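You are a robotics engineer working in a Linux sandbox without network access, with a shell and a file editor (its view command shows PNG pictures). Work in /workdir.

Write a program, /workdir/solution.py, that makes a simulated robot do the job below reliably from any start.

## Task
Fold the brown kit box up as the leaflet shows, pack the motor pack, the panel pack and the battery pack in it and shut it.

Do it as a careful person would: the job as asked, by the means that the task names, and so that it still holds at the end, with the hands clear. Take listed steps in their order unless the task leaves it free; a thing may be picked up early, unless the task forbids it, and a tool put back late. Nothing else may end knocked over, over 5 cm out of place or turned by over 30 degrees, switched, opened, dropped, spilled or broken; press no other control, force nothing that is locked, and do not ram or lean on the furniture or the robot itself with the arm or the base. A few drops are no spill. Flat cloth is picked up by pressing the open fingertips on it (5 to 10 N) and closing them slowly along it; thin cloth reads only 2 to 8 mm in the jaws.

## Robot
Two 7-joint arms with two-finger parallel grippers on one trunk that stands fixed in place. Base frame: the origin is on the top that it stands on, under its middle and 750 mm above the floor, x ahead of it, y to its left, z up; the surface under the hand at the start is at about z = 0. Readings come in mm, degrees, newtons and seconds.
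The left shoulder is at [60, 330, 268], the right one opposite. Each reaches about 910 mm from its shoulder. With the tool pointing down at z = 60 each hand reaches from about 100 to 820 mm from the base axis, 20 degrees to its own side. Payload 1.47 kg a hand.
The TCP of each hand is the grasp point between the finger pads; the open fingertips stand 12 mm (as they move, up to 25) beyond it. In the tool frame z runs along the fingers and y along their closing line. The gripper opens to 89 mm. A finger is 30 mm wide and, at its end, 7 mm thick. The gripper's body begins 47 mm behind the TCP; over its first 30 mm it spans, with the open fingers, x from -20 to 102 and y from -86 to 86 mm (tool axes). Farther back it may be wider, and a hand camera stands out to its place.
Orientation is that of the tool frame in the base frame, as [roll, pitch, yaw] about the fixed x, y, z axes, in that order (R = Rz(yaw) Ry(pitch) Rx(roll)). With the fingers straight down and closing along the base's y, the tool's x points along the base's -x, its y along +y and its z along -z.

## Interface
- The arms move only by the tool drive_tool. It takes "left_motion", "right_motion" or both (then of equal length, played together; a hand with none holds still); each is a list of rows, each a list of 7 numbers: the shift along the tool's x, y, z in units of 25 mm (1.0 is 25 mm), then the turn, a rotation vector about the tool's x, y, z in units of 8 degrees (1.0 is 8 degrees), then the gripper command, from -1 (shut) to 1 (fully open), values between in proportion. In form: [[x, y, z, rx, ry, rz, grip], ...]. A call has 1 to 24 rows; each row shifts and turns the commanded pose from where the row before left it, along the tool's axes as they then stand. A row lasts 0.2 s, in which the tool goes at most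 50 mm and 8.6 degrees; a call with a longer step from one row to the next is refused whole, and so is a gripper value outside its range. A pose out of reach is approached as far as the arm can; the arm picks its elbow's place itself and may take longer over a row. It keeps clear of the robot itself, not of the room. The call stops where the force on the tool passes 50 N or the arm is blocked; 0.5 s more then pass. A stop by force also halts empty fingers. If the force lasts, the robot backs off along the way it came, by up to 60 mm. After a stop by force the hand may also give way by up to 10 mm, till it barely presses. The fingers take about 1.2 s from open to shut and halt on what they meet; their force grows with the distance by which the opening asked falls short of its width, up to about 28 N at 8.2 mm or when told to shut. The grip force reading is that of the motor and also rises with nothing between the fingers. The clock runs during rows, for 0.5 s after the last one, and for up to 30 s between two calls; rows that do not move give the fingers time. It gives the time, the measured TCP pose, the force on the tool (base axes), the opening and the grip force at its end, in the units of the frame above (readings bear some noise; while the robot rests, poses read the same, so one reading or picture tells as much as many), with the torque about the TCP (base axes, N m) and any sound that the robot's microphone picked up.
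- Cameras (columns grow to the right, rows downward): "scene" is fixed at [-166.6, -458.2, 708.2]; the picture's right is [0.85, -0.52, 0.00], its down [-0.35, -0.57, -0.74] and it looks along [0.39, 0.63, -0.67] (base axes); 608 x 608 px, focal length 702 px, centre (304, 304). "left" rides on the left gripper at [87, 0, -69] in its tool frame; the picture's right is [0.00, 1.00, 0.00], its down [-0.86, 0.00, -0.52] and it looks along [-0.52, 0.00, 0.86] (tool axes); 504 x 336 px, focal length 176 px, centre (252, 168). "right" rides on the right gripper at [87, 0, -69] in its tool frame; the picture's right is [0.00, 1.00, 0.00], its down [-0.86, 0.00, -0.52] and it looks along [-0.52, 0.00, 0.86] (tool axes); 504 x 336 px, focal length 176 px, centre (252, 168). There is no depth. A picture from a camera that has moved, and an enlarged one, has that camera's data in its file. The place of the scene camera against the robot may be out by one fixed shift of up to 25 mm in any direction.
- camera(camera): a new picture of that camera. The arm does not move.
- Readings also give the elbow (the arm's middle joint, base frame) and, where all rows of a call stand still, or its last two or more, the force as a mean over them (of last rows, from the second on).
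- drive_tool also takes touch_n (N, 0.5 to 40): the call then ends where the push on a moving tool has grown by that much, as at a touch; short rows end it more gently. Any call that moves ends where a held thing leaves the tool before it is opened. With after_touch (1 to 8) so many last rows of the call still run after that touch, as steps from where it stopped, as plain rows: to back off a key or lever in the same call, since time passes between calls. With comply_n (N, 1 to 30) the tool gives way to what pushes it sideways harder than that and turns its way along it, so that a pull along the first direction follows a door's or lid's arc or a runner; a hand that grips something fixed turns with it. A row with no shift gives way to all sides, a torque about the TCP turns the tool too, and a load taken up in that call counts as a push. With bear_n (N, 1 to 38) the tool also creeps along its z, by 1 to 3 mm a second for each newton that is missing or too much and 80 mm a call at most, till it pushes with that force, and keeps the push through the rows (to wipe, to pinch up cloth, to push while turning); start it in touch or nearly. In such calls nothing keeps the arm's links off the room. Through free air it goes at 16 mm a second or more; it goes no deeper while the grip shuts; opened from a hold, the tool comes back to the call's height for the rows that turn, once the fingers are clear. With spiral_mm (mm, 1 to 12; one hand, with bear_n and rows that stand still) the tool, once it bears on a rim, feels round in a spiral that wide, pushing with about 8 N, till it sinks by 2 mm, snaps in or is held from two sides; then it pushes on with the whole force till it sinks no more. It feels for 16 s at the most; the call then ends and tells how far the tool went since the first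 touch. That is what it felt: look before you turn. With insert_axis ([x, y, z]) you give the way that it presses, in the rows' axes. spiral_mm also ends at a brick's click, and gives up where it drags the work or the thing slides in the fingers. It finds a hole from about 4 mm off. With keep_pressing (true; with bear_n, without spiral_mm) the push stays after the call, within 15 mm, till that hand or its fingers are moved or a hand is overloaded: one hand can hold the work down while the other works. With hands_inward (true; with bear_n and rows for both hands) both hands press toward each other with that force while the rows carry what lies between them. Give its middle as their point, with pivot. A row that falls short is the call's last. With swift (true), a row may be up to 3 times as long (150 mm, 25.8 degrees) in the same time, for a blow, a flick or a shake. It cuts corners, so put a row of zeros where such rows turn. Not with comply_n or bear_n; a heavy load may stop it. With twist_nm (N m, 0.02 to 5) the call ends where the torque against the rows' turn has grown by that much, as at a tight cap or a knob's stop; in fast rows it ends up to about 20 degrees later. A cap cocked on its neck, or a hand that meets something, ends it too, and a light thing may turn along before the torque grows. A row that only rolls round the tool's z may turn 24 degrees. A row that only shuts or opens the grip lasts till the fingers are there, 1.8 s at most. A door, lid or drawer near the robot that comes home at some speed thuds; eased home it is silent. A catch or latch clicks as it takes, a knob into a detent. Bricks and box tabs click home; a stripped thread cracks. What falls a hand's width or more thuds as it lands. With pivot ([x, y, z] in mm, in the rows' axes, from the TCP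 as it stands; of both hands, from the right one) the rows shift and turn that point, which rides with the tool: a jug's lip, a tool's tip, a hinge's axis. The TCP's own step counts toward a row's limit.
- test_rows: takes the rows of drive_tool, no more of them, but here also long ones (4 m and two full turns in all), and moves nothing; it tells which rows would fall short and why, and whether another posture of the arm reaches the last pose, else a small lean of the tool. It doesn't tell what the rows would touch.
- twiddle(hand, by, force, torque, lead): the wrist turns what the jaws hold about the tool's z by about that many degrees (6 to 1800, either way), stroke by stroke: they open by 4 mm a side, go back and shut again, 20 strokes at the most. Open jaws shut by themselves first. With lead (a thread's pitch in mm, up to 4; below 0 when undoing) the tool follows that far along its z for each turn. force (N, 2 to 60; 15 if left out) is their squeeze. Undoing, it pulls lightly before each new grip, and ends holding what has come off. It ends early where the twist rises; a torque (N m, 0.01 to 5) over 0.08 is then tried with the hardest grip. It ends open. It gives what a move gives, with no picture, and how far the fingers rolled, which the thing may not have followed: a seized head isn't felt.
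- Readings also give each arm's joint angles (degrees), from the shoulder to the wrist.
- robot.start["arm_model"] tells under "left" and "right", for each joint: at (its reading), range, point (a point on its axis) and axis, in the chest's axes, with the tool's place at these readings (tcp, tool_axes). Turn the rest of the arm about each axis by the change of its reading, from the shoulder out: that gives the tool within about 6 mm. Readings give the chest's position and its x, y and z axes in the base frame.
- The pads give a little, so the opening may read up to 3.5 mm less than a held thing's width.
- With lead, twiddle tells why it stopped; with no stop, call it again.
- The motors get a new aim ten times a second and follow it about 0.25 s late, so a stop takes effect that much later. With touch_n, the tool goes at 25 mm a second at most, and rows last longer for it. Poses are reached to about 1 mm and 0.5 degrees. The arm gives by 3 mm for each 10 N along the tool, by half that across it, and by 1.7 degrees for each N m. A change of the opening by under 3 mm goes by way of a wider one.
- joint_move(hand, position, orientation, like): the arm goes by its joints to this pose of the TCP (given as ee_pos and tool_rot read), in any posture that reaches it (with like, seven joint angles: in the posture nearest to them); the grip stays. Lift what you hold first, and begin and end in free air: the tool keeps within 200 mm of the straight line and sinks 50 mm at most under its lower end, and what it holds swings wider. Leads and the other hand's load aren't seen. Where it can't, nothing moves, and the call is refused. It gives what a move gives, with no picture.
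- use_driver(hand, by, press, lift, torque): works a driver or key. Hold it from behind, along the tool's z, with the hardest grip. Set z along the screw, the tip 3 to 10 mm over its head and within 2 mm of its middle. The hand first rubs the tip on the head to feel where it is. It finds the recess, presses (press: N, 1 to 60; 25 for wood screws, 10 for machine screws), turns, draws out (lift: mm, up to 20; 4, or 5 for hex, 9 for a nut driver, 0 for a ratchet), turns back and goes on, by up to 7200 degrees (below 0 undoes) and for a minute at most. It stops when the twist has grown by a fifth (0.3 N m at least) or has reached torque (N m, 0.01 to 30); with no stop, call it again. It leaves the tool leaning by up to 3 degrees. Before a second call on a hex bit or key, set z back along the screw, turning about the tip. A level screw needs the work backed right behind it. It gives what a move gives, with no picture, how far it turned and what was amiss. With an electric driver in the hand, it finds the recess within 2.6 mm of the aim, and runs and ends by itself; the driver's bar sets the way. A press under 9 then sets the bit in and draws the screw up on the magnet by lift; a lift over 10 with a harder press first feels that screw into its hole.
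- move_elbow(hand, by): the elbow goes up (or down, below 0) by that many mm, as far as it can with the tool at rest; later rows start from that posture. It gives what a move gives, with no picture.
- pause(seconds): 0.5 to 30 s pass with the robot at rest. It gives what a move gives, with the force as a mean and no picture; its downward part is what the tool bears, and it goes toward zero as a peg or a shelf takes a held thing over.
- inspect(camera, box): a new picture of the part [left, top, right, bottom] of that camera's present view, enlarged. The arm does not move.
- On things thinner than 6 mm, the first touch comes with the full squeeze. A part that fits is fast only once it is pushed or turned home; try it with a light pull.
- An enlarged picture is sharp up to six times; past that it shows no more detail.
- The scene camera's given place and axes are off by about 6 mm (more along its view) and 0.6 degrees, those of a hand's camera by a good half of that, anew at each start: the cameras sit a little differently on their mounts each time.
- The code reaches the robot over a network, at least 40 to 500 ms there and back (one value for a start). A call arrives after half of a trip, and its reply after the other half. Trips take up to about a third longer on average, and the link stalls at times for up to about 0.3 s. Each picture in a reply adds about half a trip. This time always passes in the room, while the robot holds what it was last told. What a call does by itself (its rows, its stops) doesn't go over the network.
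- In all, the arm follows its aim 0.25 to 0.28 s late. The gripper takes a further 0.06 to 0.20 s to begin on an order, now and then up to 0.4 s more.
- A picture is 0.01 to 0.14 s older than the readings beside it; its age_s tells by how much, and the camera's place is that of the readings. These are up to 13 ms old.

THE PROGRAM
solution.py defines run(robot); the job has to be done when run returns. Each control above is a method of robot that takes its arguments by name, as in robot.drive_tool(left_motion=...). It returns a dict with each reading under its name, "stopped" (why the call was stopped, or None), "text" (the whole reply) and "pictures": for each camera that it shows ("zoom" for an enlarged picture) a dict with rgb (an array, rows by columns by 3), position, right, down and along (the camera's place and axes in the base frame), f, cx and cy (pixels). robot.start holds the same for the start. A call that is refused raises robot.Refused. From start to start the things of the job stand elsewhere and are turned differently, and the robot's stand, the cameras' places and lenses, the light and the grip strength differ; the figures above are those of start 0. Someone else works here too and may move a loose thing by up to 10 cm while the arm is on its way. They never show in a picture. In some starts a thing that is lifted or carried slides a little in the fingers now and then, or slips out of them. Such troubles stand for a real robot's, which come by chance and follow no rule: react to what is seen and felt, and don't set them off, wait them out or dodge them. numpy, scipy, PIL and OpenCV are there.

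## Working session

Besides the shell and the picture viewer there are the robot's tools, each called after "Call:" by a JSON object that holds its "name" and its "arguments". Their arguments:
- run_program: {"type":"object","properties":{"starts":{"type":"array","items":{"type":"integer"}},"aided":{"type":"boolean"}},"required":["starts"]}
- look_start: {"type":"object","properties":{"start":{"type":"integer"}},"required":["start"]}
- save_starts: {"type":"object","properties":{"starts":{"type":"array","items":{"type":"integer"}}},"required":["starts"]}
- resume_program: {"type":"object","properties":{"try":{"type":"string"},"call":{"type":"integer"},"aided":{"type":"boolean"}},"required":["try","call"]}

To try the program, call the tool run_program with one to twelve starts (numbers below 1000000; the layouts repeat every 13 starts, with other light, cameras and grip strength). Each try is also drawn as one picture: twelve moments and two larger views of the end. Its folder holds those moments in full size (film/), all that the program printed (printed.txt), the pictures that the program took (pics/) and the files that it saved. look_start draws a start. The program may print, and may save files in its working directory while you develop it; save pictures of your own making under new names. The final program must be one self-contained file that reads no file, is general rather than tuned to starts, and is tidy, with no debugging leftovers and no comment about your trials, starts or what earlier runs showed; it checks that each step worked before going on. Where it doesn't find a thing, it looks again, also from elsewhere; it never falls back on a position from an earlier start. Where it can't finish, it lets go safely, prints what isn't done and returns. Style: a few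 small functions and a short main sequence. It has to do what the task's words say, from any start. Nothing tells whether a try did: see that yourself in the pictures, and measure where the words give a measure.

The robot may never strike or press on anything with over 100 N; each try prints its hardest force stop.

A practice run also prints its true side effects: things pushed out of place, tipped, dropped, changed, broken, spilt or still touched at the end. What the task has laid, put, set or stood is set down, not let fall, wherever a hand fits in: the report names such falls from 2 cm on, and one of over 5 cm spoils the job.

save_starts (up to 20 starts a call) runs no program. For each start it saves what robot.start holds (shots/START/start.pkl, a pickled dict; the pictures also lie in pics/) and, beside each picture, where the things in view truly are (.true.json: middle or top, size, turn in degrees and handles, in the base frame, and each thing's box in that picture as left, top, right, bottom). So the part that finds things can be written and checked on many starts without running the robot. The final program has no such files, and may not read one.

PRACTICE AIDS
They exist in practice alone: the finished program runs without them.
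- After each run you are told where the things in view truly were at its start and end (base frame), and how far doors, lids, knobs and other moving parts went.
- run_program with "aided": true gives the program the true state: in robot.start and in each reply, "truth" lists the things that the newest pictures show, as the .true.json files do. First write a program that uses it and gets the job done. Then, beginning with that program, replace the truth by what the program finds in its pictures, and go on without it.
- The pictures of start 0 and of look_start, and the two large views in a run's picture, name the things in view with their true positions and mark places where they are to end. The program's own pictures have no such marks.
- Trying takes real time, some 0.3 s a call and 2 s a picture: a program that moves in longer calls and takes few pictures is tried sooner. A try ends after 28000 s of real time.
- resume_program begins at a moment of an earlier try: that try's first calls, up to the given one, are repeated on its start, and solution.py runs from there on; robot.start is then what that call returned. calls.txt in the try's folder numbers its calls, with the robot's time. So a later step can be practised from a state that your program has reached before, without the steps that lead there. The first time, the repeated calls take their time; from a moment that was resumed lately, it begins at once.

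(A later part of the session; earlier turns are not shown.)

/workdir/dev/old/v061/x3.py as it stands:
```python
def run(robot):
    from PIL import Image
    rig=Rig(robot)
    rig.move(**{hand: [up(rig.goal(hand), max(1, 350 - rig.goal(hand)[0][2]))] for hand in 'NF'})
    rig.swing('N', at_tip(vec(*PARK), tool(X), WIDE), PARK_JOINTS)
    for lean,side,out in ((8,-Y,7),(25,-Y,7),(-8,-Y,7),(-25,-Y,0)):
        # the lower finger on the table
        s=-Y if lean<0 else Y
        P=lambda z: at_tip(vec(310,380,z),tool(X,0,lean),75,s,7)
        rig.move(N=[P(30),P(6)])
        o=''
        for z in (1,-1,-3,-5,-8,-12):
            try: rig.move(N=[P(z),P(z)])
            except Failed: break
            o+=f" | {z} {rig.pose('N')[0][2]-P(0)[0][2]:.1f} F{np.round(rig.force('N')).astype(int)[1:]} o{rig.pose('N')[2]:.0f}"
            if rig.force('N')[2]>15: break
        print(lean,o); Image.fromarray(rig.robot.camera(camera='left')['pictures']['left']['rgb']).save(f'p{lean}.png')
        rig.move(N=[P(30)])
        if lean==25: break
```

```bash
cd /workdir; cat dev/look.py; cat dev/see.py; cat dev/v.sh dev/sum.sh; ls; ls tries 2>/dev/null | tail -5
```

```text
def snap(rig, hand):
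    side = rig.side[hand]
    picture = rig.robot.camera(camera=side)['pictures'][side]
    if side not in rig.cameras:
        rig.cameras[side] = Camera(picture)
    return View(rig.cameras[side], picture)


def recognise(rig, views, frames, expected):
    """Finds the box, starting from these places, and measures the expected creases. False if it is not there."""
    for view in views:
        view.ignore(rig.clutter)
    frame, angle = fit_box(views, *search_box(views, frames, rig.angle, expected))
    shown = np.concatenate([view.label[view.covered(faces(frame, angle))] for view in views])
    if (shown > 0).sum() < 3000 + 8 * (shown < 0).sum():
        return False
    rig.frame = frame
    rig.angle.update({name: angle[name] for name in expected})
    return True


def look(rig, expected=None):
    """Checks in the middle of a step that the box is still where it was."""
    before = rig.frame
    if not recognise(rig, [snap(rig, hand) for hand in 'NF'], [before], expected or {}):
        raise Failed('the box is not to be seen')
    if np.linalg.norm(rig.frame.origin - before.origin) > 15 or abs(rig.frame.yaw - before.yaw) > 6:
        raise Failed('the box has been moved')


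def look_round(rig, expected=None):
    """Takes the hands home and finds the box, if need be from further places."""
    if not attempt(rig, go_home):
        go_home(rig)
    old = rig.frame
    frames = [Frame(*(old.origin + way * 70)[:2], old.yaw, old.mirror) for way in (0 * X, X, -X, Y, -Y)]
    views, expected = [snap(rig, hand) for hand in 'NF'], expected or {}
    if {**rig.angle, **expected}['back wall'] > 18:
        expected = {name: expected.get(name, rig.angle[name]) for name in ('back wall', 'lid', 'flap')}
        travel(rig, 'F', bench(rig, (235, 20, 220), tool(X), WIDE))
        views.append(snap(rig, 'F'))
        go_home(rig)
    if recognise(rig, views, frames, expected):
        return
    for point, spin in (((200, 0, 280), 70), ((250, -150, 280), 30)):
        travel(rig, 'F', bench(rig, point, tool(X, spin=spin), WIDE))
        views.append(snap(rig, 'F'))
        if recognise(rig, views, frames, {**rig.angle, **expected}):
            return go_home(rig)
    raise Failed('the box is not to be seen')


def find_blank(rig):
    """Finds the flat blank; the hand at its lid's end is N from here on."""
    rig.move(**{hand: [up(rig.goal(hand), max(1, 350 - rig.goal(hand)[0][2]))] for hand in 'NF'})
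    views, frames = [], [Frame(150, y, yaw) for y in (0, -200, 200) for yaw in range(0, 360, 60)]
    for spin in (0, 30, -30):
        for hand, mirror in (('N', 1), ('F', -1)):
            rig.swing(hand, Frame(mirror=mirror).out(at_tip(vec(*PARK), tool(X, spin=spin), WIDE)), PARK_JOINTS)
        views += [snap(rig, hand) for hand in 'NF']
        if recognise(rig, views, frames, {}):
            mirror = 1 if cos(rig.frame.yaw) > 0 else -1
            rig.frame = Frame(*rig.frame.origin[:2], wrap(rig.frame.yaw + 90 - 90 * mirror), mirror)
            rig.side = dict(zip('NF', ('left', 'right')[::mirror]))
            return look_round(rig)
    raise Failed('the blank is not to be seen')


def survey(rig):
    """Shows each hand camera the blank from three sides: that tells how it sits, and what else is brown."""
    views = [snap(rig, hand) for hand in 'NF']
    for hand, point, spins in (('F', (190, 30, 170), (90, 10, -70)), ('N', (250, 210, 190), (70, -10, -90))):
        for spin in spins:
            travel(rig, hand, bench(rig, point, tool(X, spin=spin), WIDE))
            views.append(snap(rig, hand))
        make_room(rig)
    look(rig)
    rig.frame, _ = fit_box(views, rig.frame, rig.angle, rig.cameras.values())
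    corners = faces(rig.frame, rig.angle)
    rig.clutter = GRID[np.any([view.where((view.label > 0) & ~grown(view.covered(corners), 8)) for view in views], 0)]


def find_pack(rig, name):
    """The pack as F's camera sees it now, in the box's frame; None if it does not."""
    view = snap(rig, 'F')
    size, coloured, _ = PACKS[name]
    mask = coloured(*view.rgb.transpose(2, 0, 1)) & (view.rgb[..., 1] > 8)
    found = [(score - doubt, pack) for patch, ground in patches(view, mask)
             for doubt, lying in ((0, vec(*size)), (0.08, vec(*size)[[0, 2, 1]]))
             for score, pack in [fit_pack(view, patch, ground, lying)]]
    score, pack = max(found, key=lambda entry: entry[0], default=(0, None))
    if score > 0.6:
        return Pack(rig.frame.axes.T @ (pack.bottom - rig.frame.origin), azimuth(rig.frame.axes.T @ pack.along), pack.size)


def search_pack(rig, name):
    pack = find_pack(rig, name)
    for point, spin in (((250, -170, 220), 20), ((210, -520, 220), -50), ((280, -330, 260), 0), ((170, 40, 260), 60)):
        if pack is None:
            fly(rig, bench(rig, point, tool(X, spin=spin), WIDE))
            pack = find_pack(rig, name)
    if pack is None:
        raise Failed(f'the {name} is not to be seen')
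    return pack


def free_place(rig):
    """The spot in front of F's base with the most bare table round it."""
    fly(rig, bench(rig, (290, -300, 260), tool(X), WIDE))
    view = snap(rig, 'F')
    taken = GRID[~view.where(view.label < 0)] * (1, rig.frame.mirror, 0)
    room, point = max((np.linalg.norm(taken - (x, y, 0), axis=1).min(), (x, y, 0)) for x in range(230, 320, 10) for y in range(-400, -200, 10) if np.hypot(x - 60, y + 330) > 215)
    if room < 45:
        raise Failed('there is no room to set a pack aside')
    return bench(rig, point, tool(X))[0] * (1, 1, 0)


def across(*rows):
    """An outline that is the same on both sides of x = 0, from rows of (half width, y)."""
    return [*rows, *[(-x, y) for x, y in rows[::-1]]]


def blank():
    """The panels: what each hangs on, a point of its crease, the way out from there, its flat outline."""
    panels = {'floor': (None, (0, 71.7), -Y, across((96.3, 71.7), (96.3, -71.5))),
              'front wall': ('floor', (0, -71.5), -Y, across((98, -71.5), (98, -119.3))),
              'wall top': ('front wall', (0, -119.3), -Y, across((95.5, -119.3), (95, -126.3))),
              'inner wall': ('wall top', (0, -126.3), -Y, across((95, -126.3), (92, -172.6))),
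              'back wall': (None, (0, 71.7), Y, across((95, 71.7), (95, 119.9))),
              'lid': ('back wall', (0, 119.9), Y, across((92, 119.9), (92, 252.6))),
              'flap': ('lid', (0, 252.6), Y, across((88, 252.6), (76, 293)))}
    for name, side in (('far ', 1), ('near ', -1)):
        for part, parent, crease, out, outline in (
                ('side', 'floor', (96.3, 0), X, [(96.3, -68.5), (145, -68.5), (145, 68.5), (96.3, 68.5)]),
                ('front ear', name + 'side', (0, -68.2), -Y, [(100, -68.2), (143.7, -68.2), (143.7, -108), (134, -127.5), (100, -127.5)]),
                ('back ear', name + 'side', (0, 68.2), Y, [(99, 68.2), (143.7, 68.2), (143.7, 105), (134, 124.7), (99, 124.7)]),
                ('tab', 'inner wall', (0, -172), -Y, [(35, -172), (72, -172), (69, -175.8), (38, -175.8)]),
                ('wing', 'lid', (92, 0), X, [(92, 126), (107, 131.5), (120, 146), (132.3, 171), (132.3, 231.5), (92, 248)])):
            panels[name + part] = parent, np.multiply(crease, (side, 1)), out * (side, 1, 1), np.multiply(outline, (side, 1))
    return {name: (parent, vec(*crease, 1.5), np.cross(out, Z), np.array([[(*outline[min(i, len(outline) - 1)], z) for i in range(6)] for z in (0, 3)]))
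            for name, (parent, crease, out, outline) in panels.items()}


PANELS = blank()
GRID = np.moveaxis(np.mgrid[-100:900:10, -800:800:10, 4:5][..., 0], 0, 2).astype(float)
CUBE = np.array([[np.roll((a, b, c), k) for a, b in ((-1, -1), (1, -1), (1, 1), (-1, 1))] for k in range(3) for c in (-1, 1)]) / 2


def faces(frame, angle):
    """The corners of both faces of every panel in the base frame, with the creases at these angles."""
    placed, corners = {None: (frame.axes, frame.origin)}, []
    swings = Rotation.from_rotvec([axis * angle[name] for name, (_, _, axis, _) in PANELS.items()], degrees=True).as_matrix()
    for swing, (name, (parent, crease, _, flat)) in zip(swings, PANELS.items()):
        axes, origin = placed[parent]
        placed[name] = axes @ swing, origin + axes @ (crease - swing @ crease)
        corners += [*(flat @ placed[name][0].T + placed[name][1])]
    return np.array(corners)


def outside(corners, rays):
    """By what angle each ray from the origin misses the convex faces; below 0 where it hits one."""
    fences = np.cross(corners, np.roll(corners, 1, 1))
    fences *= -np.sign(np.einsum('fki,fi->f', fences, corners.mean(1)))[:, None, None]
    size = np.linalg.norm(fences, axis=2, keepdims=True)
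    fences = np.where(size > 1e-6, fences, fences[:, :1]) / np.where(size > 1e-6, size, size[:, :1])
    return (fences.astype('f4') @ rays.T).max(1).min(0)


def grown(mask, pixels):
    return cv2.dilate(mask.astype('u1'), np.ones((2 * pixels + 1,) * 2, 'u1')) > 0


class Camera:
    """A camera's colour cast, taken from the green table, and how it sits on its mount."""

    def __init__(self, picture):
        rgb = picture['rgb'].reshape(-1, 3) + 1.0
        r, b = (rgb[:, ::2] / rgb[:, 1:2]).T
        self.green = np.median((rgb / rgb[:, 1:2])[(r > .6) & (r < .86) & (b > .7) & (b < 1) & (rgb[:, 1] > 50)], 0)
        self.mount = np.zeros(6)


class View:
    """A picture, labelled card (1) or table (-1), with the rays along the line between the two."""

    def __init__(self, camera, picture):
        self.camera, self.picture = camera, picture
        self.rgb = cv2.GaussianBlur(picture['rgb'].astype('f4'), (0, 0), 0.6) / camera.green.astype('f4') + 1
        r, g, b = self.rgb.transpose(2, 0, 1)
        card = (r - b > .48 * g) & (r > 1.42 * g) & (r < 2.1 * g) & (b > .5 * g) & (g > 20)
        table = (abs(r - g) < .13 * g) & (abs(b - g) < .13 * g) & (g > 28)
        self.label = card.astype('f4') - table
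        self.rim = self.contour(r - g, grown(card, 2) & grown(table, 2))

    def contour(self, signal, where):
        """The rays where a signal falls to half of its strength nearby."""
        level, points = signal - cv2.dilate(signal, np.ones((5, 5), 'u1')) / 2, []
        for step in ((0, 1), (1, 0)):
            beside = np.roll(level, np.negative(step), (0, 1))
            crossed = where & (level * beside < 0)
            points += [np.argwhere(crossed) + np.outer(level[crossed] / (level - beside)[crossed], step)]
        return self.rays(np.concatenate(points)[:, ::-1])

    def rays(self, pixels):
        picture = self.picture
        rays = np.c_[pixels + 0.5 - (picture['cx'], picture['cy']), np.full(len(pixels), picture['f'])]
        return (rays / np.linalg.norm(rays, axis=1, keepdims=True)).astype('f4')

    def place(self):
        axes = np.stack([self.picture[name] for name in ('right', 'down', 'along')], 1)
        mount = self.camera.mount
        return self.picture['position'] + axes @ mount[:3], axes @ Rotation.from_rotvec(mount[3:], degrees=True).as_matrix()

    def miss(self, corners, rays):
        """By about how many pixels the rays miss these faces."""
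        position, axes = self.place()
        return outside((corners - position) @ axes, rays) * self.picture['f']

    def project(self, points):
        position, axes = self.place()
        seen = (points - position) @ axes
        return seen[..., :2] / np.maximum(seen[..., 2:], 1) * self.picture['f'] + (self.picture['cx'] - .5, self.picture['cy'] - .5)

    def covered(self, corners):
        """The mask of the pixels that show these faces."""
        mask = np.zeros(self.label.shape, 'u1')
        for face in np.int32(self.project(corners).clip(-4000, 4000) * 4):
            cv2.fillConvexPoly(mask, face, 1, shift=2)
        return mask > 0

    def where(self, mask):
        """Which points of the table's grid lie under this mask."""
        return cv2.remap(mask.astype('u1'), self.project(GRID).astype('f4'), None, cv2.INTER_NEAREST) > 0

    def ignore(self, points):
        """Takes the card's label off these points."""
        mask = np.zeros(self.label.shape, 'u1')
        for point in np.int32(self.project(points).clip(-99, 999)):
            cv2.circle(mask, point, 11, 1, -1)
        self.label[(mask > 0) & (self.label > 0)] = 0


def climb(score, state, steps):
    """Changes the state in ever smaller steps for as long as its score grows."""
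    best = score(state)
    for scale in (16, 8, 4, 2, 1):
        before = None
        while before != best:
            before = best
            for step in (*np.diag(steps), *-np.diag(steps)):
                while (value := score(state + scale * step)) > best:
                    best, state = value, state + scale * step
    return best, state


def settle(misses, spread, scales=(4, 1.5, 0.6)):
    """The changes, each expected within its spread, that bring most of the misses to zero."""
    change, spread = np.zeros(len(spread)), np.array(spread, float)
    for scale in np.repeat(scales, 3):
        now = misses(change * spread)
        slopes = np.stack([misses((change + step) * spread) - now for step in np.diag(np.minimum(.1, .3 / spread))], 1) / np.minimum(.1, .3 / spread)
        weighted = slopes.T / (1 + (now / scale) ** 2) ** 2 / 4
        change -= np.linalg.solve(weighted @ slopes + np.eye(len(spread)), weighted @ now + change)
    return change * spread


def fit_box(views, frame, angle, cameras=()):
    """Fits the box's place and its bent creases to the card's outline, and the mounts of these cameras too."""
    bent = [name for name in angle if angle[name]]
    mounts = [camera.mount for camera in cameras]
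    rims = [view.rim[abs(view.miss(faces(frame, angle), view.rim)) < 15] for view in views]

    def changed(by):
        for camera, mount, more in zip(cameras, mounts, by[3 + len(bent):].reshape(-1, 6)):
            camera.mount = mount + more
        return (Frame(*(frame.origin[:2] + by[:2]), frame.yaw + by[2], frame.mirror),
                {**angle, **{name: angle[name] + more for name, more in zip(bent, by[3:])}})

    def misses(by):
        corners = faces(*changed(by))
        return np.concatenate([view.miss(corners, rim) for view, rim in zip(views, rims)])
    return changed(settle(misses, [20, 20, 10] + [2 if name == 'floor' else 5 for name in bent] + [4, 4, 4, .4, .4, .4] * len(cameras)))


def search_box(views, frames, angle, expected):
    """The place, and the angles of the expected creases, at which the box covers most card and least table."""
    def unpack(state):
        return Frame(*state[:3], frames[0].mirror), {**angle, **dict(zip(expected, state[3:]))}

    def score(state):
        corners = faces(*unpack(state))
        odd = abs(state[3:] - list(expected.values())).sum() + 100 * np.maximum(0, abs(state[3:] - 50) - 65).sum()
        moved = min(35, np.linalg.norm(state[:2] - frames[0].origin[:2]))
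        return sum(view.label[view.covered(corners)].sum() for view in views) - 1.5 * odd - 10 * moved
    starts = {(*frame.origin[:2], frame.yaw, *[guess[name] for name in expected]) for frame in frames for guess in (angle, expected)}
    return unpack(max((climb(score, vec(*start), [2, 2, 1] + [2] * len(expected)) for start in starts), key=lambda found: found[0])[1])


class Pack:
    """A block by the middle of its bottom, its turn and its size."""

    def __init__(self, bottom, yaw, size):
        self.bottom, self.along, self.size = bottom, turn(Z, yaw) @ X, size
        self.faces = bottom + (CUBE + Z / 2) * size @ turn(Z, yaw).T


def patches(view, mask):
    """The patches of a mask, lettering filled in, that lie on table or on card or wood, and that ground's height."""
    mask = ~grown(~grown(mask, 3), 3)
    for outline in cv2.findContours(mask.astype('u1'), cv2.RETR_EXTERNAL, cv2.CHAIN_APPROX_SIMPLE)[0]:
        if cv2.contourArea(outline) > 60:
            patch = cv2.fillConvexPoly(np.zeros(mask.shape, 'u1'), cv2.convexHull(outline), 1) > 0
            ground = view.label[grown(patch, 7) & ~grown(patch, 2)]
            if abs(ground).mean() > 0.4:
                yield patch, 8 * (ground.mean() > -0.3)


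def fit_pack(view, patch, ground, size):
    """How well a pack explains a patch of the picture (1 at best), and how it then lies."""
    position, axes = view.place()
    ray = axes @ view.rays(np.argwhere(patch).mean(0)[None, ::-1])[0]
    ray /= min(ray[2], -0.1)
    start = position + ray * (ground + size[2] / 2 - position[2]) - Z * size[2] / 2
    label = np.where(patch, 1, np.interp(view.label, [-1, 0, 1], [-0.4, -0.2, -1])) / patch.sum()

    def placed(state):
        return Pack(start + vec(*state[:2], 0) + ray * abs(state[2]), state[3], size)

    def score(state):
        return label[view.covered(placed(state).faces)].sum() - abs(state[2]) / 250
    best, state = max((climb(score, vec(0, 0, 0, yaw), [.5, .5, 1, 1]) for yaw in (0, 60, 120)), key=lambda found: found[0])
    return best, placed(state)
#!/bin/bash
# v.sh run from nlines
cd /workdir; echo "## $1"; sed -n "/${2:-VARIANT}/,\$p" runs/$1/log.txt | sed 's/j\[[^]]*\]//g; s/ [0-9]*s / /; s/\.[0-9]*//g; s/  */ /g; s/\[ /[/g; s/ \]/]/g; s/ o0//g; s/ e\[0 0 0\]//g' | grep -v "^behind\|^bring" | head -${3:-22} | cut -c1-170
#!/bin/bash
cd /workdir; for d in $(ls -d runs/$1*| sort -V); do echo "## $d $(grep '====' $d/log.txt | tail -1)"; grep -B1 -A1 -E 'FAILED|TROUBLE|AGAIN' $d/log.txt | grep -v '^--' | grep -v '^   !' | sed 's/ e\[[^]]*\]//g; s/  */ /g' | cut -c1-${2:-240} | head -${3:-8}; grep -q Traceback $d/printed.txt && tail -4 $d/printed.txt; grep -A1 'shut_lid done' $d/log.txt | tail -1; done; date
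__pycache__
dev
pics
runs
shots
solution.py
start0
```

```bash
cd /workdir; ls runs | tail -14; ls runs/065_start39 runs/065_start39/film; dev/v.sh 065_start39; dev/v.sh 065_start47; dev/v.sh 065_start41
```

```text
064_start0
064_start8
065_start39
065_start40
065_start41
065_start42
065_start43
065_start44
065_start45
065_start46
065_start47
065_start48
065_start49
065_start50
runs/065_start39:
calls.txt
film
film.png
log.txt
looks.jsonl
pics
printed.txt
solution.py

runs/065_start39/film:
00_0s.png
01_37s.png
02_62s.png
03_102s.png
04_152s.png
05_196s.png
06_274s.png
07_339s.png
08_473s.png
09_660s.png
10_737s.png
11_831s.png
## 065_start39
VARIANT S50 65
 see look True err[-0 -0] -0 moved [-0 0] 
hold F[45 -77 73] e[1 0 3] F[-2 -1 10] box[0 0 2] 1
upright N[53 81 171] F[0 2 0] F[46 -77 73] e[2 0 3] F[0 -5 13] lid=7 box[1 -1 2] 1
114 N[52 67 117] e[-0 -0 1] F[0 2 2] F[46 -77 73] e[2 0 3] F[0 -3 11] bw=91 lid=22 box[1 -1 2] 1
over N[53 49 107] e[1 2 7] F[-6 21 23] F[46 -81 73] e[2 -2 3] F[1 -12 12] fbe=109 flap=64 lid=39 box[2 -2 1] -0
F gone N[53 45 101] e[1 -2 1] F[0 1 3] F[44 -112 108] F[1 -1 0] fbe=105 flap=52 lid=47 box[3 -4 2] -1
154 N[54 42 100] e[1 -0 8] F[-6 14 22] F[45 -87 123] e[0 -2 -1] F[0 -8 -2] flap=62 nbe=102 box[3 -7 2] -2
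154 60 N[54 41 100] e[2 -0 8] F[-4 11 21] F[45 -85 115] e[0 -3 -1] F[0 -7 -2] flap=74 box[4 -7 2] -2
154 85 N[54 41 100] e[2 -0 8] F[-6 12 25] F[45 -80 106] e[0 -4 -2] F[3 -7 -5] flap=88 box[4 -7 2] -2
155 108 N[54 41 100] e[2 -0 9] F[-4 9 24] F[45 -72 100] e[0 -3 -3] F[2 -5 -5] flap=104 box[4 -7 2] -2
160 108 N[55 36 92] e[2 -2 5] F[1 3 9] F[45 -73 91] e[0 -2 -1] F[0 -2 -1] fbe=102 flap=122 lid=60 box[4 -8 2] -2
164 104 N[55 33 90] e[2 -2 5] F[1 3 11] F[45 -75 83] e[0 -1 -0] F[1 -3 -2] fbe=95 lid=66 box[4 -8 2] -2
167 100 N[55 32 88] e[2 -2 5] F[2 2 10] F[46 -77 77] e[1 -1 -0] F[1 -3 -2] fbe=92 lid=70 box[4 -8 2] -2
171 N[55 29 86] e[2 -2 7] F[1 5 16] F[45 -78 75] e[0 -2 -1] F[0 -3 -4] flap=125 lid=73 box[4 -8 2] -2
F off N[53 29 81] e[0 -2 2] F[2 0 4] F[47 -121 107] F[0 0 0] flap=96 lid=82 nbe=91 box[4 -8 2] -2
177 N[53 27 78] e[0 -2 2] F[0 1 3] flap=92 lid=88 box[4 -8 2] -2
free N[50 25 137] F[0 0 0] bw=87 fbe=89 box[3 -8 2] -2
home N[19 -33 72] F[0 -2 3] flap=86 lid=94 box[3 -8 2] -2
 see look_round True err[0 -3] -0 BIGERR moved [3 -11] bw=84/88 lid=90/94 flap=86/86
==== shut_lid done, calls 518
state bw=88 fbe=89 ffe=90 fs=90 fwg=94 flap=86 fw=89 iw=94 lid=94 nbe=90 nfe=90 ns=90 nwg=93 wt=86 box[0 4 2] 1
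## 065_start47
VARIANT S50 92
 see look True err[1 0] -0 moved [0 -0] 
hold F[45 -78 74] e[2 1 3] F[1 -2 11] box[-1 -1 2] -0
upright N[52 79 172] F[0 1 1] F[45 -78 73] e[2 1 3] F[1 -1 12] bw=88 flap=95 lid=6 box[-1 -1 2] -0
114 N[53 69 118] e[0 0 2] F[0 2 2] F[45 -78 73] e[2 1 3] F[2 -2 11] bw=91 lid=19 box[-1 -1 2] -0
over N[53 48 102] e[0 0 1] F[1 1 3] F[45 -78 73] e[2 1 3] F[1 -2 9] lid=50 box[-1 -1 2] -0
F gone N[53 48 101] e[0 0 1] F[1 1 2] F[44 -110 107] F[-1 1 0] box[-1 -1 2] -0
154 N[53 43 94] e[0 0 1] F[1 1 4] F[45 -84 126] F[-1 0 0] lid=62 box[-1 -2 2] -0
154 60 N[53 43 93] e[0 0 1] F[0 0 4] F[45 -83 116] F[0 0 0] box[-1 -2 2] -0
154 85 N[53 42 92] e[1 0 1] F[-1 1 3] F[45 -76 109] F[0 -1 1] box[-1 -2 2] -0
155 108 N[53 42 91] e[1 0 1] F[-1 3 2] F[45 -69 102] e[-0 -1 -1] F[-1 -3 1] flap=118 lid=66 box[-1 -2 2] -0
160 108 N[53 39 88] e[1 0 1] F[-1 3 3] F[45 -72 91] e[0 -1 -1] F[0 -4 1] flap=122 lid=71 box[-1 -2 2] -0
164 104 N[53 36 86] e[0 0 1] F[1 2 4] F[45 -74 83] F[0 -2 0] lid=75 box[-1 -2 2] -0
167 100 N[53 34 85] e[1 0 2] F[-2 3 6] F[45 -76 77] e[0 -0 0] F[0 -2 -1] flap=118 box[-1 -2 2] -0
171 N[53 32 84] e[1 0 4] F[-3 4 13] F[44 -77 75] e[-0 -1 -1] F[0 -4 -3] lid=78 box[-1 -2 2] -0
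F off N[54 31 80] e[1 -0 1] F[1 0 3] F[45 -121 107] F[1 1 -1] flap=95 lid=84 box[-1 -2 2] -0
177 N[52 29 77] e[0 0 1] F[1 0 4] lid=89 box[-1 -2 2] -0
free N[53 30 138] F[0 1 0] bw=75 fbe=89 lid=58 box[-1 -2 2] -0
home N[21 -34 72] F[0 -1 2] bw=88 lid=95 box[-21 -31 2] -5
 see look_round True err[0 15] 0 BIGERR moved [-18 -15] bw=70/51 lid=37/55 flap=103/94
AGAIN shut_lid
state bw=51 fbe=89 ffe=90 fs=90 fwg=98 flap=94 fw=90 iw=98 lid=55 nbe=89 nfe=90 ns=90 nwg=94 wt=81 box[-1 -16 2] 0
## 065_start41
VARIANT S50 65
 see look True err[0 0] -0 moved [-0 1] 
hold F[45 -78 73] e[2 -0 4] F[-1 -1 11] box[0 1 2] 0
upright N[53 79 171] F[0 1 0] F[45 -78 73] e[2 -0 4] F[-2 -3 12] bw=87 lid=7 box[1 0 2] 0
114 N[53 67 117] e[0 -0 1] F[1 3 4] F[45 -78 73] e[2 -0 4] F[-1 -4 12] bw=91 lid=21 box[1 0 2] 0
over N[54 50 107] e[2 3 7] F[-8 21 23] F[46 -80 73] e[3 -2 3] F[2 -9 8] fbe=109 flap=64 lid=39 box[2 -1 1] -1
F gone N[54 46 101] e[1 -1 1] F[2 1 3] F[47 -116 107] F[-2 1 0] fbe=106 flap=53 lid=48 nbe=106 box[3 -3 2] -1
154 N[55 43 100] e[3 0 8] F[-7 14 24] F[43 -87 123] e[-2 -2 -2] F[2 -9 -2] flap=64 box[3 -4 2] -2
154 60 N[55 43 100] e[3 0 7] F[-5 12 21] F[43 -85 114] e[-1 -2 -1] F[1 -7 -3] flap=77 box[4 -5 2] -3
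154 85 N[56 42 99] e[3 0 8] F[-4 10 22] F[42 -77 105] e[-2 -1 -3] F[3 -6 -6] flap=93 box[4 -5 2] -3
155 108 N[56 41 98] e[4 -0 8] F[-3 9 22] F[42 -70 99] e[-2 -1 -4] F[1 -5 -5] flap=110 box[4 -5 2] -3
160 108 N[56 37 91] e[3 -1 4] F[0 2 12] F[43 -71 91] e[-1 -0 -1] F[0 -3 -3] fbe=98 flap=124 lid=62 box[4 -6 2] -3
164 104 N[56 34 89] e[3 -2 4] F[0 3 11] F[43 -73 82] e[-1 0 -1] F[-1 -3 -2] fbe=94 lid=67 box[4 -6 2] -3
167 100 N[56 31 87] e[3 -2 4] F[2 3 12] F[44 -75 76] e[-0 0 -1] F[0 -3 -2] lid=71 box[4 -6 2] -3
171 N[56 29 86] e[3 -2 7] F[0 2 15] F[43 -76 75] e[-1 0 -1] F[0 -3 0] flap=127 box[4 -6 2] -3
F off N[54 30 81] e[2 -1 2] F[2 -1 4] F[44 -120 106] F[1 0 0] flap=96 lid=82 nbe=91 box[4 -6 2] -3
177 N[53 28 77] e[1 -1 1] F[1 0 4] flap=91 lid=89 box[4 -6 2] -3
free N[54 28 138] F[1 0 0] bw=87 fbe=90 box[3 -6 2] -3
home N[21 -37 73] F[0 0 2] flap=86 lid=94 box[3 -6 2] -3
 see look_round True err[1 -0] 0 moved [4 -6] bw=87/88 lid=92/94 flap=86/86
==== shut_lid done, calls 607
state bw=88 fbe=90 ffe=90 fs=89 fwg=91 flap=86 fw=90 iw=98 lid=94 nbe=90 nfe=90 ns=89 nwg=93 wt=81 box[-1 0 2] -0
```

```bash
cd /workdir; sed -n '/^def slope/,$p' dev/old/v061/lid.py; dev/v.sh 065_start47 'AGAIN shut_lid' 30
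```

```text
def slope(angle):
    return vec(0, cos(angle), sin(angle))


def lid_point(angle, r, off=1.5):
    """A point on the lid's outer face; the back wall takes the first 90 degrees."""
    return BACK + 48.2 * slope(min(angle, 90)) + r * slope(angle) + off * slope(angle - 90) + X * 50


def behind_lid(angle, finger):
    """N's pose with its front (-1) or rear (1) finger behind the lid's free edge."""
    down = np.interp(angle, [12, 45, 90], [5, 12, 34])
    axes = tool(X, np.interp(angle, [50, 80], [12, 4]))
    return at_tip(lid_point(angle, 132.7) - Z * down, axes, 80, finger * Y, 7 * (finger < 0))


def raise_lid(rig, start, finger):
    approach(rig, 'N', shifted(behind_lid(start, finger), Y * 16), 70)
    st(rig, 'behind', 'N', 1)
    rig.move(step=15, N=[behind_lid(a, finger) for a in [*range(start, 90, 6), 90]])
    st(rig, 'upright')


def back_wall(rig):
    hold(rig, 'F', (-40, -25, 3), tool(X, 0, -5), 15)
    if rig.angle['back wall'] < 12:
        pinch(rig, 'N', (55, 252.6, 14), tool(X, 12), 56, 60)
        start = rig.goal('N')

        def at(angle):
            return shifted(about(start, vec(0, 252.6, 1.5), X, max(0, angle - 40) * .6), 180.9 * (slope(angle) - Y))
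        rig.move(step=20, N=[at(a) for a in range(5, 66, 5)])
        st(rig, 'lifted', 'N')
        rig.move(N=[at(a) for a in range(60, 19, -8)])
        unpinch(rig, 'N', 80, 60)
        st(rig, 'let go', 'N')
    raise_lid(rig, 12, 1)
    rig.move(N=[shifted(behind_lid(90, 1), -4 * Y)] * 8)
    st(rig, 'held', 'N')
    rig.move(step=20, N=[*[behind_lid(a, 1) for a in range(84, 29, -6)], *[shifted(behind_lid(30, 1), vec(0, 16, z)) for z in (0, 120)]])
    let_go(rig, 'F')


def on_lid(angle, r=70, opening=68):
    """N's front finger on the lid; near the end its rear finger braces the back wall."""
    return at_tip(lid_point(angle, r), tool(X, 7, min(187 - angle, (angle - 90) * .45)), opening, -Y, 7)


def on_flap(y, z):
    return at_tip(vec(45, y, z), tool(-X, 3, -23), 0, Y, 7)


def shut_lid(rig):
    hold(rig, 'F', (40, -69, 55), tool(-X, 3, -25), 12)
    raise_lid(rig, 30, -1)
    rig.move(step=15, N=[on_lid(a, 98 - (a - 90) * .3, 80) for a in [*range(96, 148, 6), 148, 148]])
    st(rig, 'over', 'NF', 1)
    here = jaws(rig.pose('F'), 0)
    rig.move(F=[here, up(here, 5), on_flap(-90, 63), on_flap(-98, 80)])
    st(rig, 'F gone', 'NF', 1)
    rig.move(step=10, N=[on_lid(152, 74, 80), on_lid(157, 70, 80), on_lid(157), on_lid(157)])
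    st(rig, 'braced', 'N', 1)
    rig.move(step=8, F=[on_flap(-90, 80), on_flap(-53.5, 80)])
    st(rig, 'flap in', 'NF', 1)
    rig.move(step=4, N=[on_lid(163)], F=[on_flap(-56.5, 65)])
    st(rig, '163')
    rig.move(step=4, N=[on_lid(168)], F=[on_flap(-60, 61)])
    st(rig, '168')
    rig.move(step=15, F=[on_flap(-75, 63), on_flap(-105, 90)])
    st(rig, 'F off')
    rig.move(step=4, N=[on_lid(173), on_lid(178.5)])
    st(rig, 'home', 'N', 1)
    rig.move(step=10, N=[shifted(rig.goal('N'), vec(0, 3, z)) for z in (3, 20, 100)])
## 065_start47
AGAIN shut_lid
state bw=51 fbe=89 ffe=90 fs=90 fwg=98 flap=94 fw=90 iw=98 lid=55 nbe=89 nfe=90 ns=90 nwg=94 wt=81 box[-1 -16 2] 0
 see look True err[1 6] 0 BIGERR moved [0 -8] 
pinched F[19 -66 54] F[0 -1 -1] o10 box[-1 2 2] 0
carried F[20 -66 54] e[0 -0 -0] F[-3 -2 10] o10 box[-1 2 2] -0
 see look_round True err[0 10] -0 BIGERR moved [-0 12] bw=64/50 lid=42/54 flap=102/94
VARIANT S50 92
 see look True err[-0 0] -0 moved [-1 -9] 
hold F[45 -77 74] e[2 2 4] F[-1 -2 11] box[1 0 2] 1
upright N[52 80 171] F[1 0 0] F[45 -77 74] e[2 2 4] F[-1 -2 11] box[1 0 2] 1
114 N[56 70 126] e[3 2 10] F[-4 13 24] F[45 -77 74] e[2 1 3] F[0 -3 11] bw=59 fbe=94 lid=64 box[1 0 1] 1
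 ! 613 stopped in row 4 (right hand): the force on the tool passed its limit at 65 N (the readings are from after the stop)
TROUBLE shut_lid stopped in row 4 (right hand): the force on the tool passed its limit at 65 N (the readings are from after the stop); the commanded pose is now the measu
at N[58 62 125] F[-1 3 4] F[47 -80 75] F[0 -3 5] bw=62 fbe=101 box[4 -4 2] -1
reset F[0 20 231] F[0 0 0] o89 bw=53 fbe=95 lid=56 nbe=94 box[4 -4 2] -1
 see look_round True err[0 5] 0 BIGERR moved [5 1] bw=59/53 lid=50/56 flap=98/94
AGAIN shut_lid
state bw=53 fbe=95 ffe=90 fs=90 fwg=98 flap=94 fw=90 iw=100 lid=56 nbe=94 nfe=90 ns=90 nwg=94 wt=79 box[-1 -5 2] 0
FAILED shut_lid did not work
at N[97 285 340] e[-0 -0 -0] F[0 1 0] o88 F[-6 18 231] F[1 0 -2] o89 box[-1 -5 2] 0
```

View /workdir/runs/065_start41/film.png

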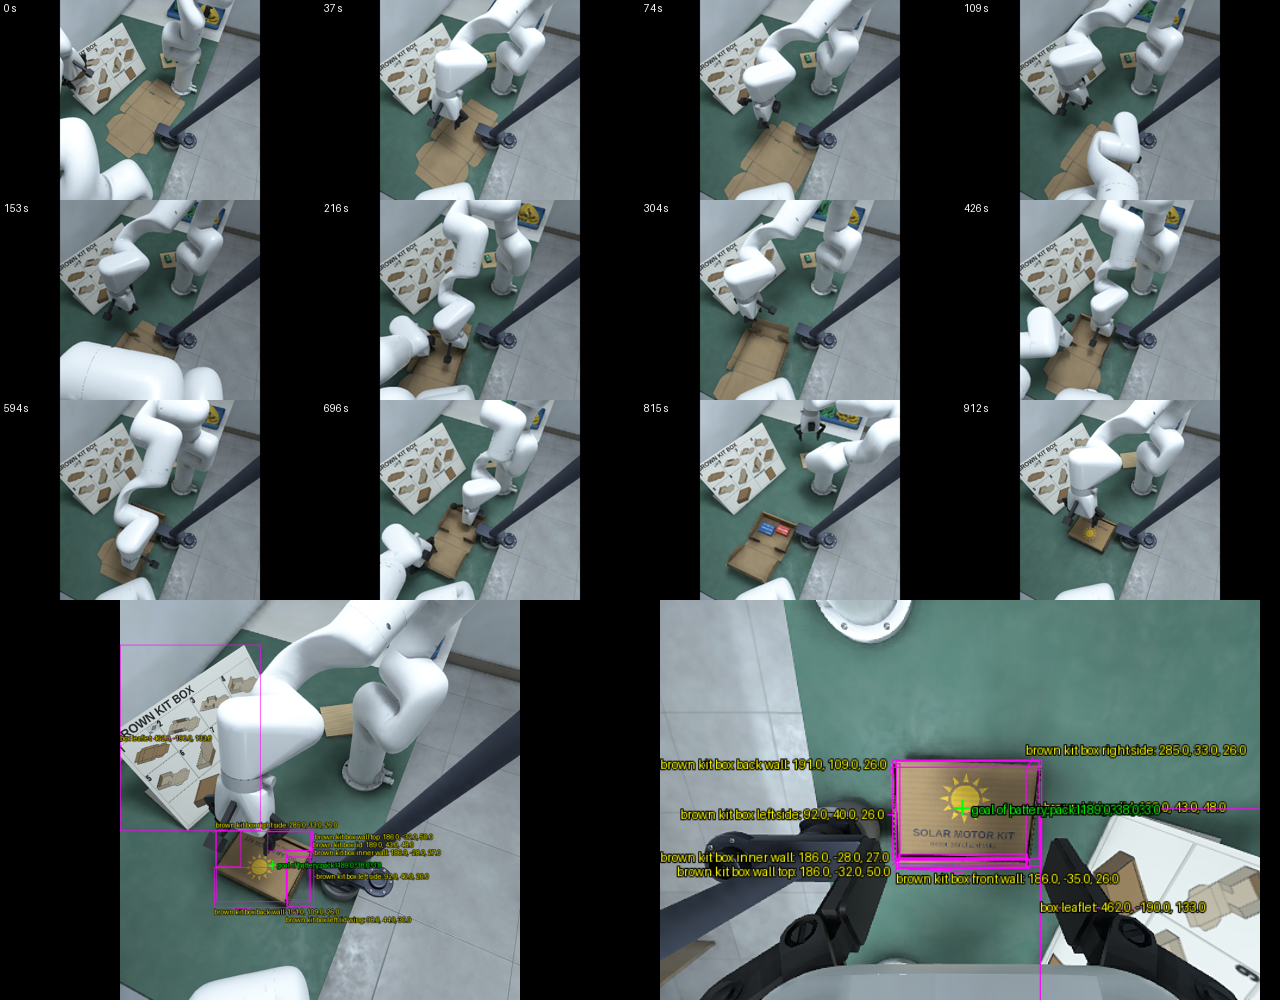

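```bash
cd /workdir; for s in 39 42 49 44 40 41; do echo "## $s"; grep -E -A2 '^table' runs/065_start$s/log.txt | grep -v '^--' | sed 's/j\[[^]]*\]//g; s/ [0-9]*s / /; s/  */ /g; s/\[ /[/g; s/ \]/]/g' | cut -c1-110 | head -9; done; cat dev/x2.py dev/x3.py dev/bx.sh
```

```text
## 39
table F[134. -8. 25.6] e[0.3 2. 2.3] F[1 1 4] o46 box[0 0 2] -0
no edge
folded F[56.8 -10.2 42.3] e[0. 0. 0.] F[-1 -1 0] o25 box[0 1 2] -0
table F[135.3 -10.1 25.6] e[1.6 -0.1 2.3] F[0 -2 5] o45 box[0 0 2] 1
lean F[121.5 -10.3 27.2] e[9. -0.3 1.6] F[13 1 1] o48 box[0 0 2] 1
 high 0.3 off 1.6 more 12.1
table F[-134.1 -5.7 26.8] e[0. 0. 0.] F[0 0 1] o45 box[1 0 2] -0
lean F[-120.6 -5.1 26.3] e[-7.2 -0.1 -0.5] F[-13 -1 0] o48 box[1 0 2] -0
 high 1.5 off 2.6 more 11.2
## 42
table F[134.4 -9.3 25.5] e[0.7 0.7 2.2] F[0 -1 5] o45 box[2 0 2] -0
no edge
folded F[55. -10.5 42.8] e[0. 0. 0.] F[0 -1 1] o24 box[2 0 2] -0
table F[133.7 -9.7 25.7] e[0.1 0.3 2.4] F[-1 -3 6] o46 box[2 1 2] 1
lean F[123.7 -9.3 26.7] e[8.4 0.7 1.] F[14 2 -1] o48 box[3 0 2] 1
 high 0.4 off -0.6 more 9.3
table F[-133.1 -3.9 25.4] e[0.6 1.1 2.1] F[0 -4 7] o46 box[0 -1 2] 0
lean F[-121.5 -4.8 25.4] e[-6.9 0.2 0.] F[-13 -1 3] o48 box[0 -1 2] 0
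 high 0.1 off 1.6 more 10.0
## 49
table F[133.3 -9.3 25.9] e[-0.3 0.7 2.6] F[-1 -1 4] o44 box[2 -1 2] -0
no edge
folded F[56.5 -11.6 38.9] e[0. 0. 0.] F[-1 0 0] o24 box[3 -1 2] 1
table F[133.8 -10. 25.5] e[0.2 -0. 2.2] F[0 -2 5] o45 box[2 0 2] 1
lean F[123.9 -9.7 27.3] e[8.9 0.3 1.8] F[15 1 -1] o47 box[2 0 2] 1
 high 0.2 off -0.8 more 9.6
table F[-134.2 -4.4 25.] e[-0.6 0.6 1.7] F[-1 -1 6] o46 box[1 0 2] 1
lean F[-121.2 -5. 25.2] e[-9.5 -0. 0.2] F[-13 -1 3] o48 box[1 0 2] 1
 high -0.3 off 1.9 more 12.9
## 44
table F[134.2 -9. 25.5] e[0.6 1. 2.2] F[0 -3 6] o45 box[1 0 2] 1
lean F[123.1 -9.2 27.3] e[9.1 0.8 1.8] F[13 3 0] o47 box[1 0 2] 1
 high 0.2 off 0.0 more 10.6
table F[-133.3 -4.6 25.9] e[0.3 0.4 2.6] F[0 -1 4] o45 box[0 -1 2] 0
no edge
folded F[-53.8 -6. 42.2] e[0. 0. 0.] F[0 0 0] o24 box[0 -1 2] 0
table F[-133.5 -4.9 25.4] e[0.1 0.1 2.1] F[0 -3 7] o46 box[1 -1 2] 0
lean F[-121.1 -4.7 25.4] e[-8.2 0.3 0.] F[-13 -1 2] o48 box[1 -1 2] 0
 high 0.1 off 2.0 more 11.8
## 40
table F[134.4 -10.3 25.3] e[0.7 -0.3 2.] F[1 -3 6] o46 box[0 -1 2] -0
lean F[122.4 -9.6 25.6] e[8.3 0.4 0.3] F[13 0 0] o48 box[0 0 2] -0
 high 0.0 off 0.7 more 10.6
table F[-134.9 -5. 25.4] e[-1.2 0. 2.1] F[1 -2 5] o45 box[-1 -1 2] -0
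lean F[-122.5 -4.7 25.4] e[-9.7 0.3 0.] F[-13 0 0] o48 box[-1 -1 2] -0
 high 0.1 off 0.6 more 11.8
table F[-121.5 182.8 28.3] e[-0.9 -1.2 1.9] F[-1 -2 6] o46 box[-1 0 2] -0
lean F[-110. 182.2 28.4] e[-9.6 -1.7 0.1] F[-13 2 0] o47 box[-1 0 2] -0
 high 3.8 off 0.1 more 11.2
## 41
table F[134. -9.1 25.4] e[0.4 0.9 2.1] F[1 -2 5] o45 box[2 -2 2] -0
lean F[123.9 -10.1 26.6] e[8.2 -0.1 1.2] F[13 2 -1] o47 box[2 -2 2] -0
 high 0.1 off -0.8 more 8.9
table F[-135.3 -6. 25.6] e[-1.7 -1. 2.3] F[0 -1 5] o45 box[1 -1 2] -0
lean F[-121.4 -6.7 25.2] e[-9.1 -1.7 -0.4] F[-14 -2 2] o47 box[1 -1 2] -0
 high 0.3 off 1.8 more 12.4
table F[-119.1 183.3 29.] e[1.5 -0.7 2.6] F[1 -1 2] o45 box[-1 0 2] -0
TROUBLE near_wing the card gives way
at N[63. 186.7 28.] e[8.2 -5.6 10.] F[3 -4 22] o0 F[-65.4 184. 31.4] e[-1. 0.1 2.4] F[-2 0 3] o46 box[-1 0 2] 

def setup(robot):
    rig=Rig(robot); truth(rig)
    for c in('left','right'): rig.robot.camera(camera=c)
    t=_seen['brown kit box']; m=1 if cos(t['yaw'])>0 else -1
    rig.frame=Frame(t['centre'][0],t['centre'][1],wrap(t['yaw']-(180 if m<0 else 0)),m)
    rig.side={'N':'left','F':'right'} if m>0 else {'N':'right','F':'left'}
    rig.angle.update(true_angles(rig,_seen)); st(rig,'state',j=1)
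    return rig
def pic(rig,tag,*cams):
    from PIL import Image
    for c in cams:
        if c=='zoom':
            p=rig.robot.start['pictures']['scene'] if 'scene' in rig.robot.start['pictures'] else None
            if not hasattr(rig,'sc'): rig.sc=rig.robot.camera(camera='scene')['pictures']['scene']
            p=rig.sc; d=rig.frame.origin+Z*80-p['position']; u=p['cx']+p['f']*(d@p['right'])/(d@p['along']); v=p['cy']+p['f']*(d@p['down'])/(d@p['along']); k=p['f']*190/(d@p['along'])
            r=rig.robot.inspect(camera='scene',box=[int(np.clip(x,0,608)) for x in(u-k,v-k,u+k,v+k)])['pictures']['zoom']
        else: r=rig.robot.camera(camera=rig.side[c])['pictures'][rig.side[c]]
        Image.fromarray(r['rgb']).save(f'p_{tag}_{c}.png')
    for n in('lid','flap','back wall'): log('     ',n,_seen[n].get('now'),rig.frame.axes.T@(vec(*_seen[n]['centre'])-rig.frame.origin))
def look(rig,expected=None): pass
def run(robot):
    rig=Rig(robot); find_blank(rig)
    rig.frame=spot(rig,*PACKING)
    global look,hold,raise_lid,press_home
    rig.R=65
    def hold(rig,hand,point,axes,force=0): approach(rig,hand,at_tip(vec(*point),axes,0),62)
    for f,r in((shut_s,50),(shut_h,70),(shut_s,40)):
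        log('-----',f.__name__); attempt(rig,f,r); go_home(rig)
    travel(rig, 'F', bench(rig, (235, 20, 220), tool(X), WIDE)); go_home(rig)
#!/bin/bash
cd /workdir; dev/mk.sh dev/rig.py dev/dbg.py dev/see.py dev/base.py dev/look.py dev/tray.py dev/lid.py dev/packs.py dev/main.py dev/dbg2.py dev/x2.py ${1:-dev/x3.py}
```

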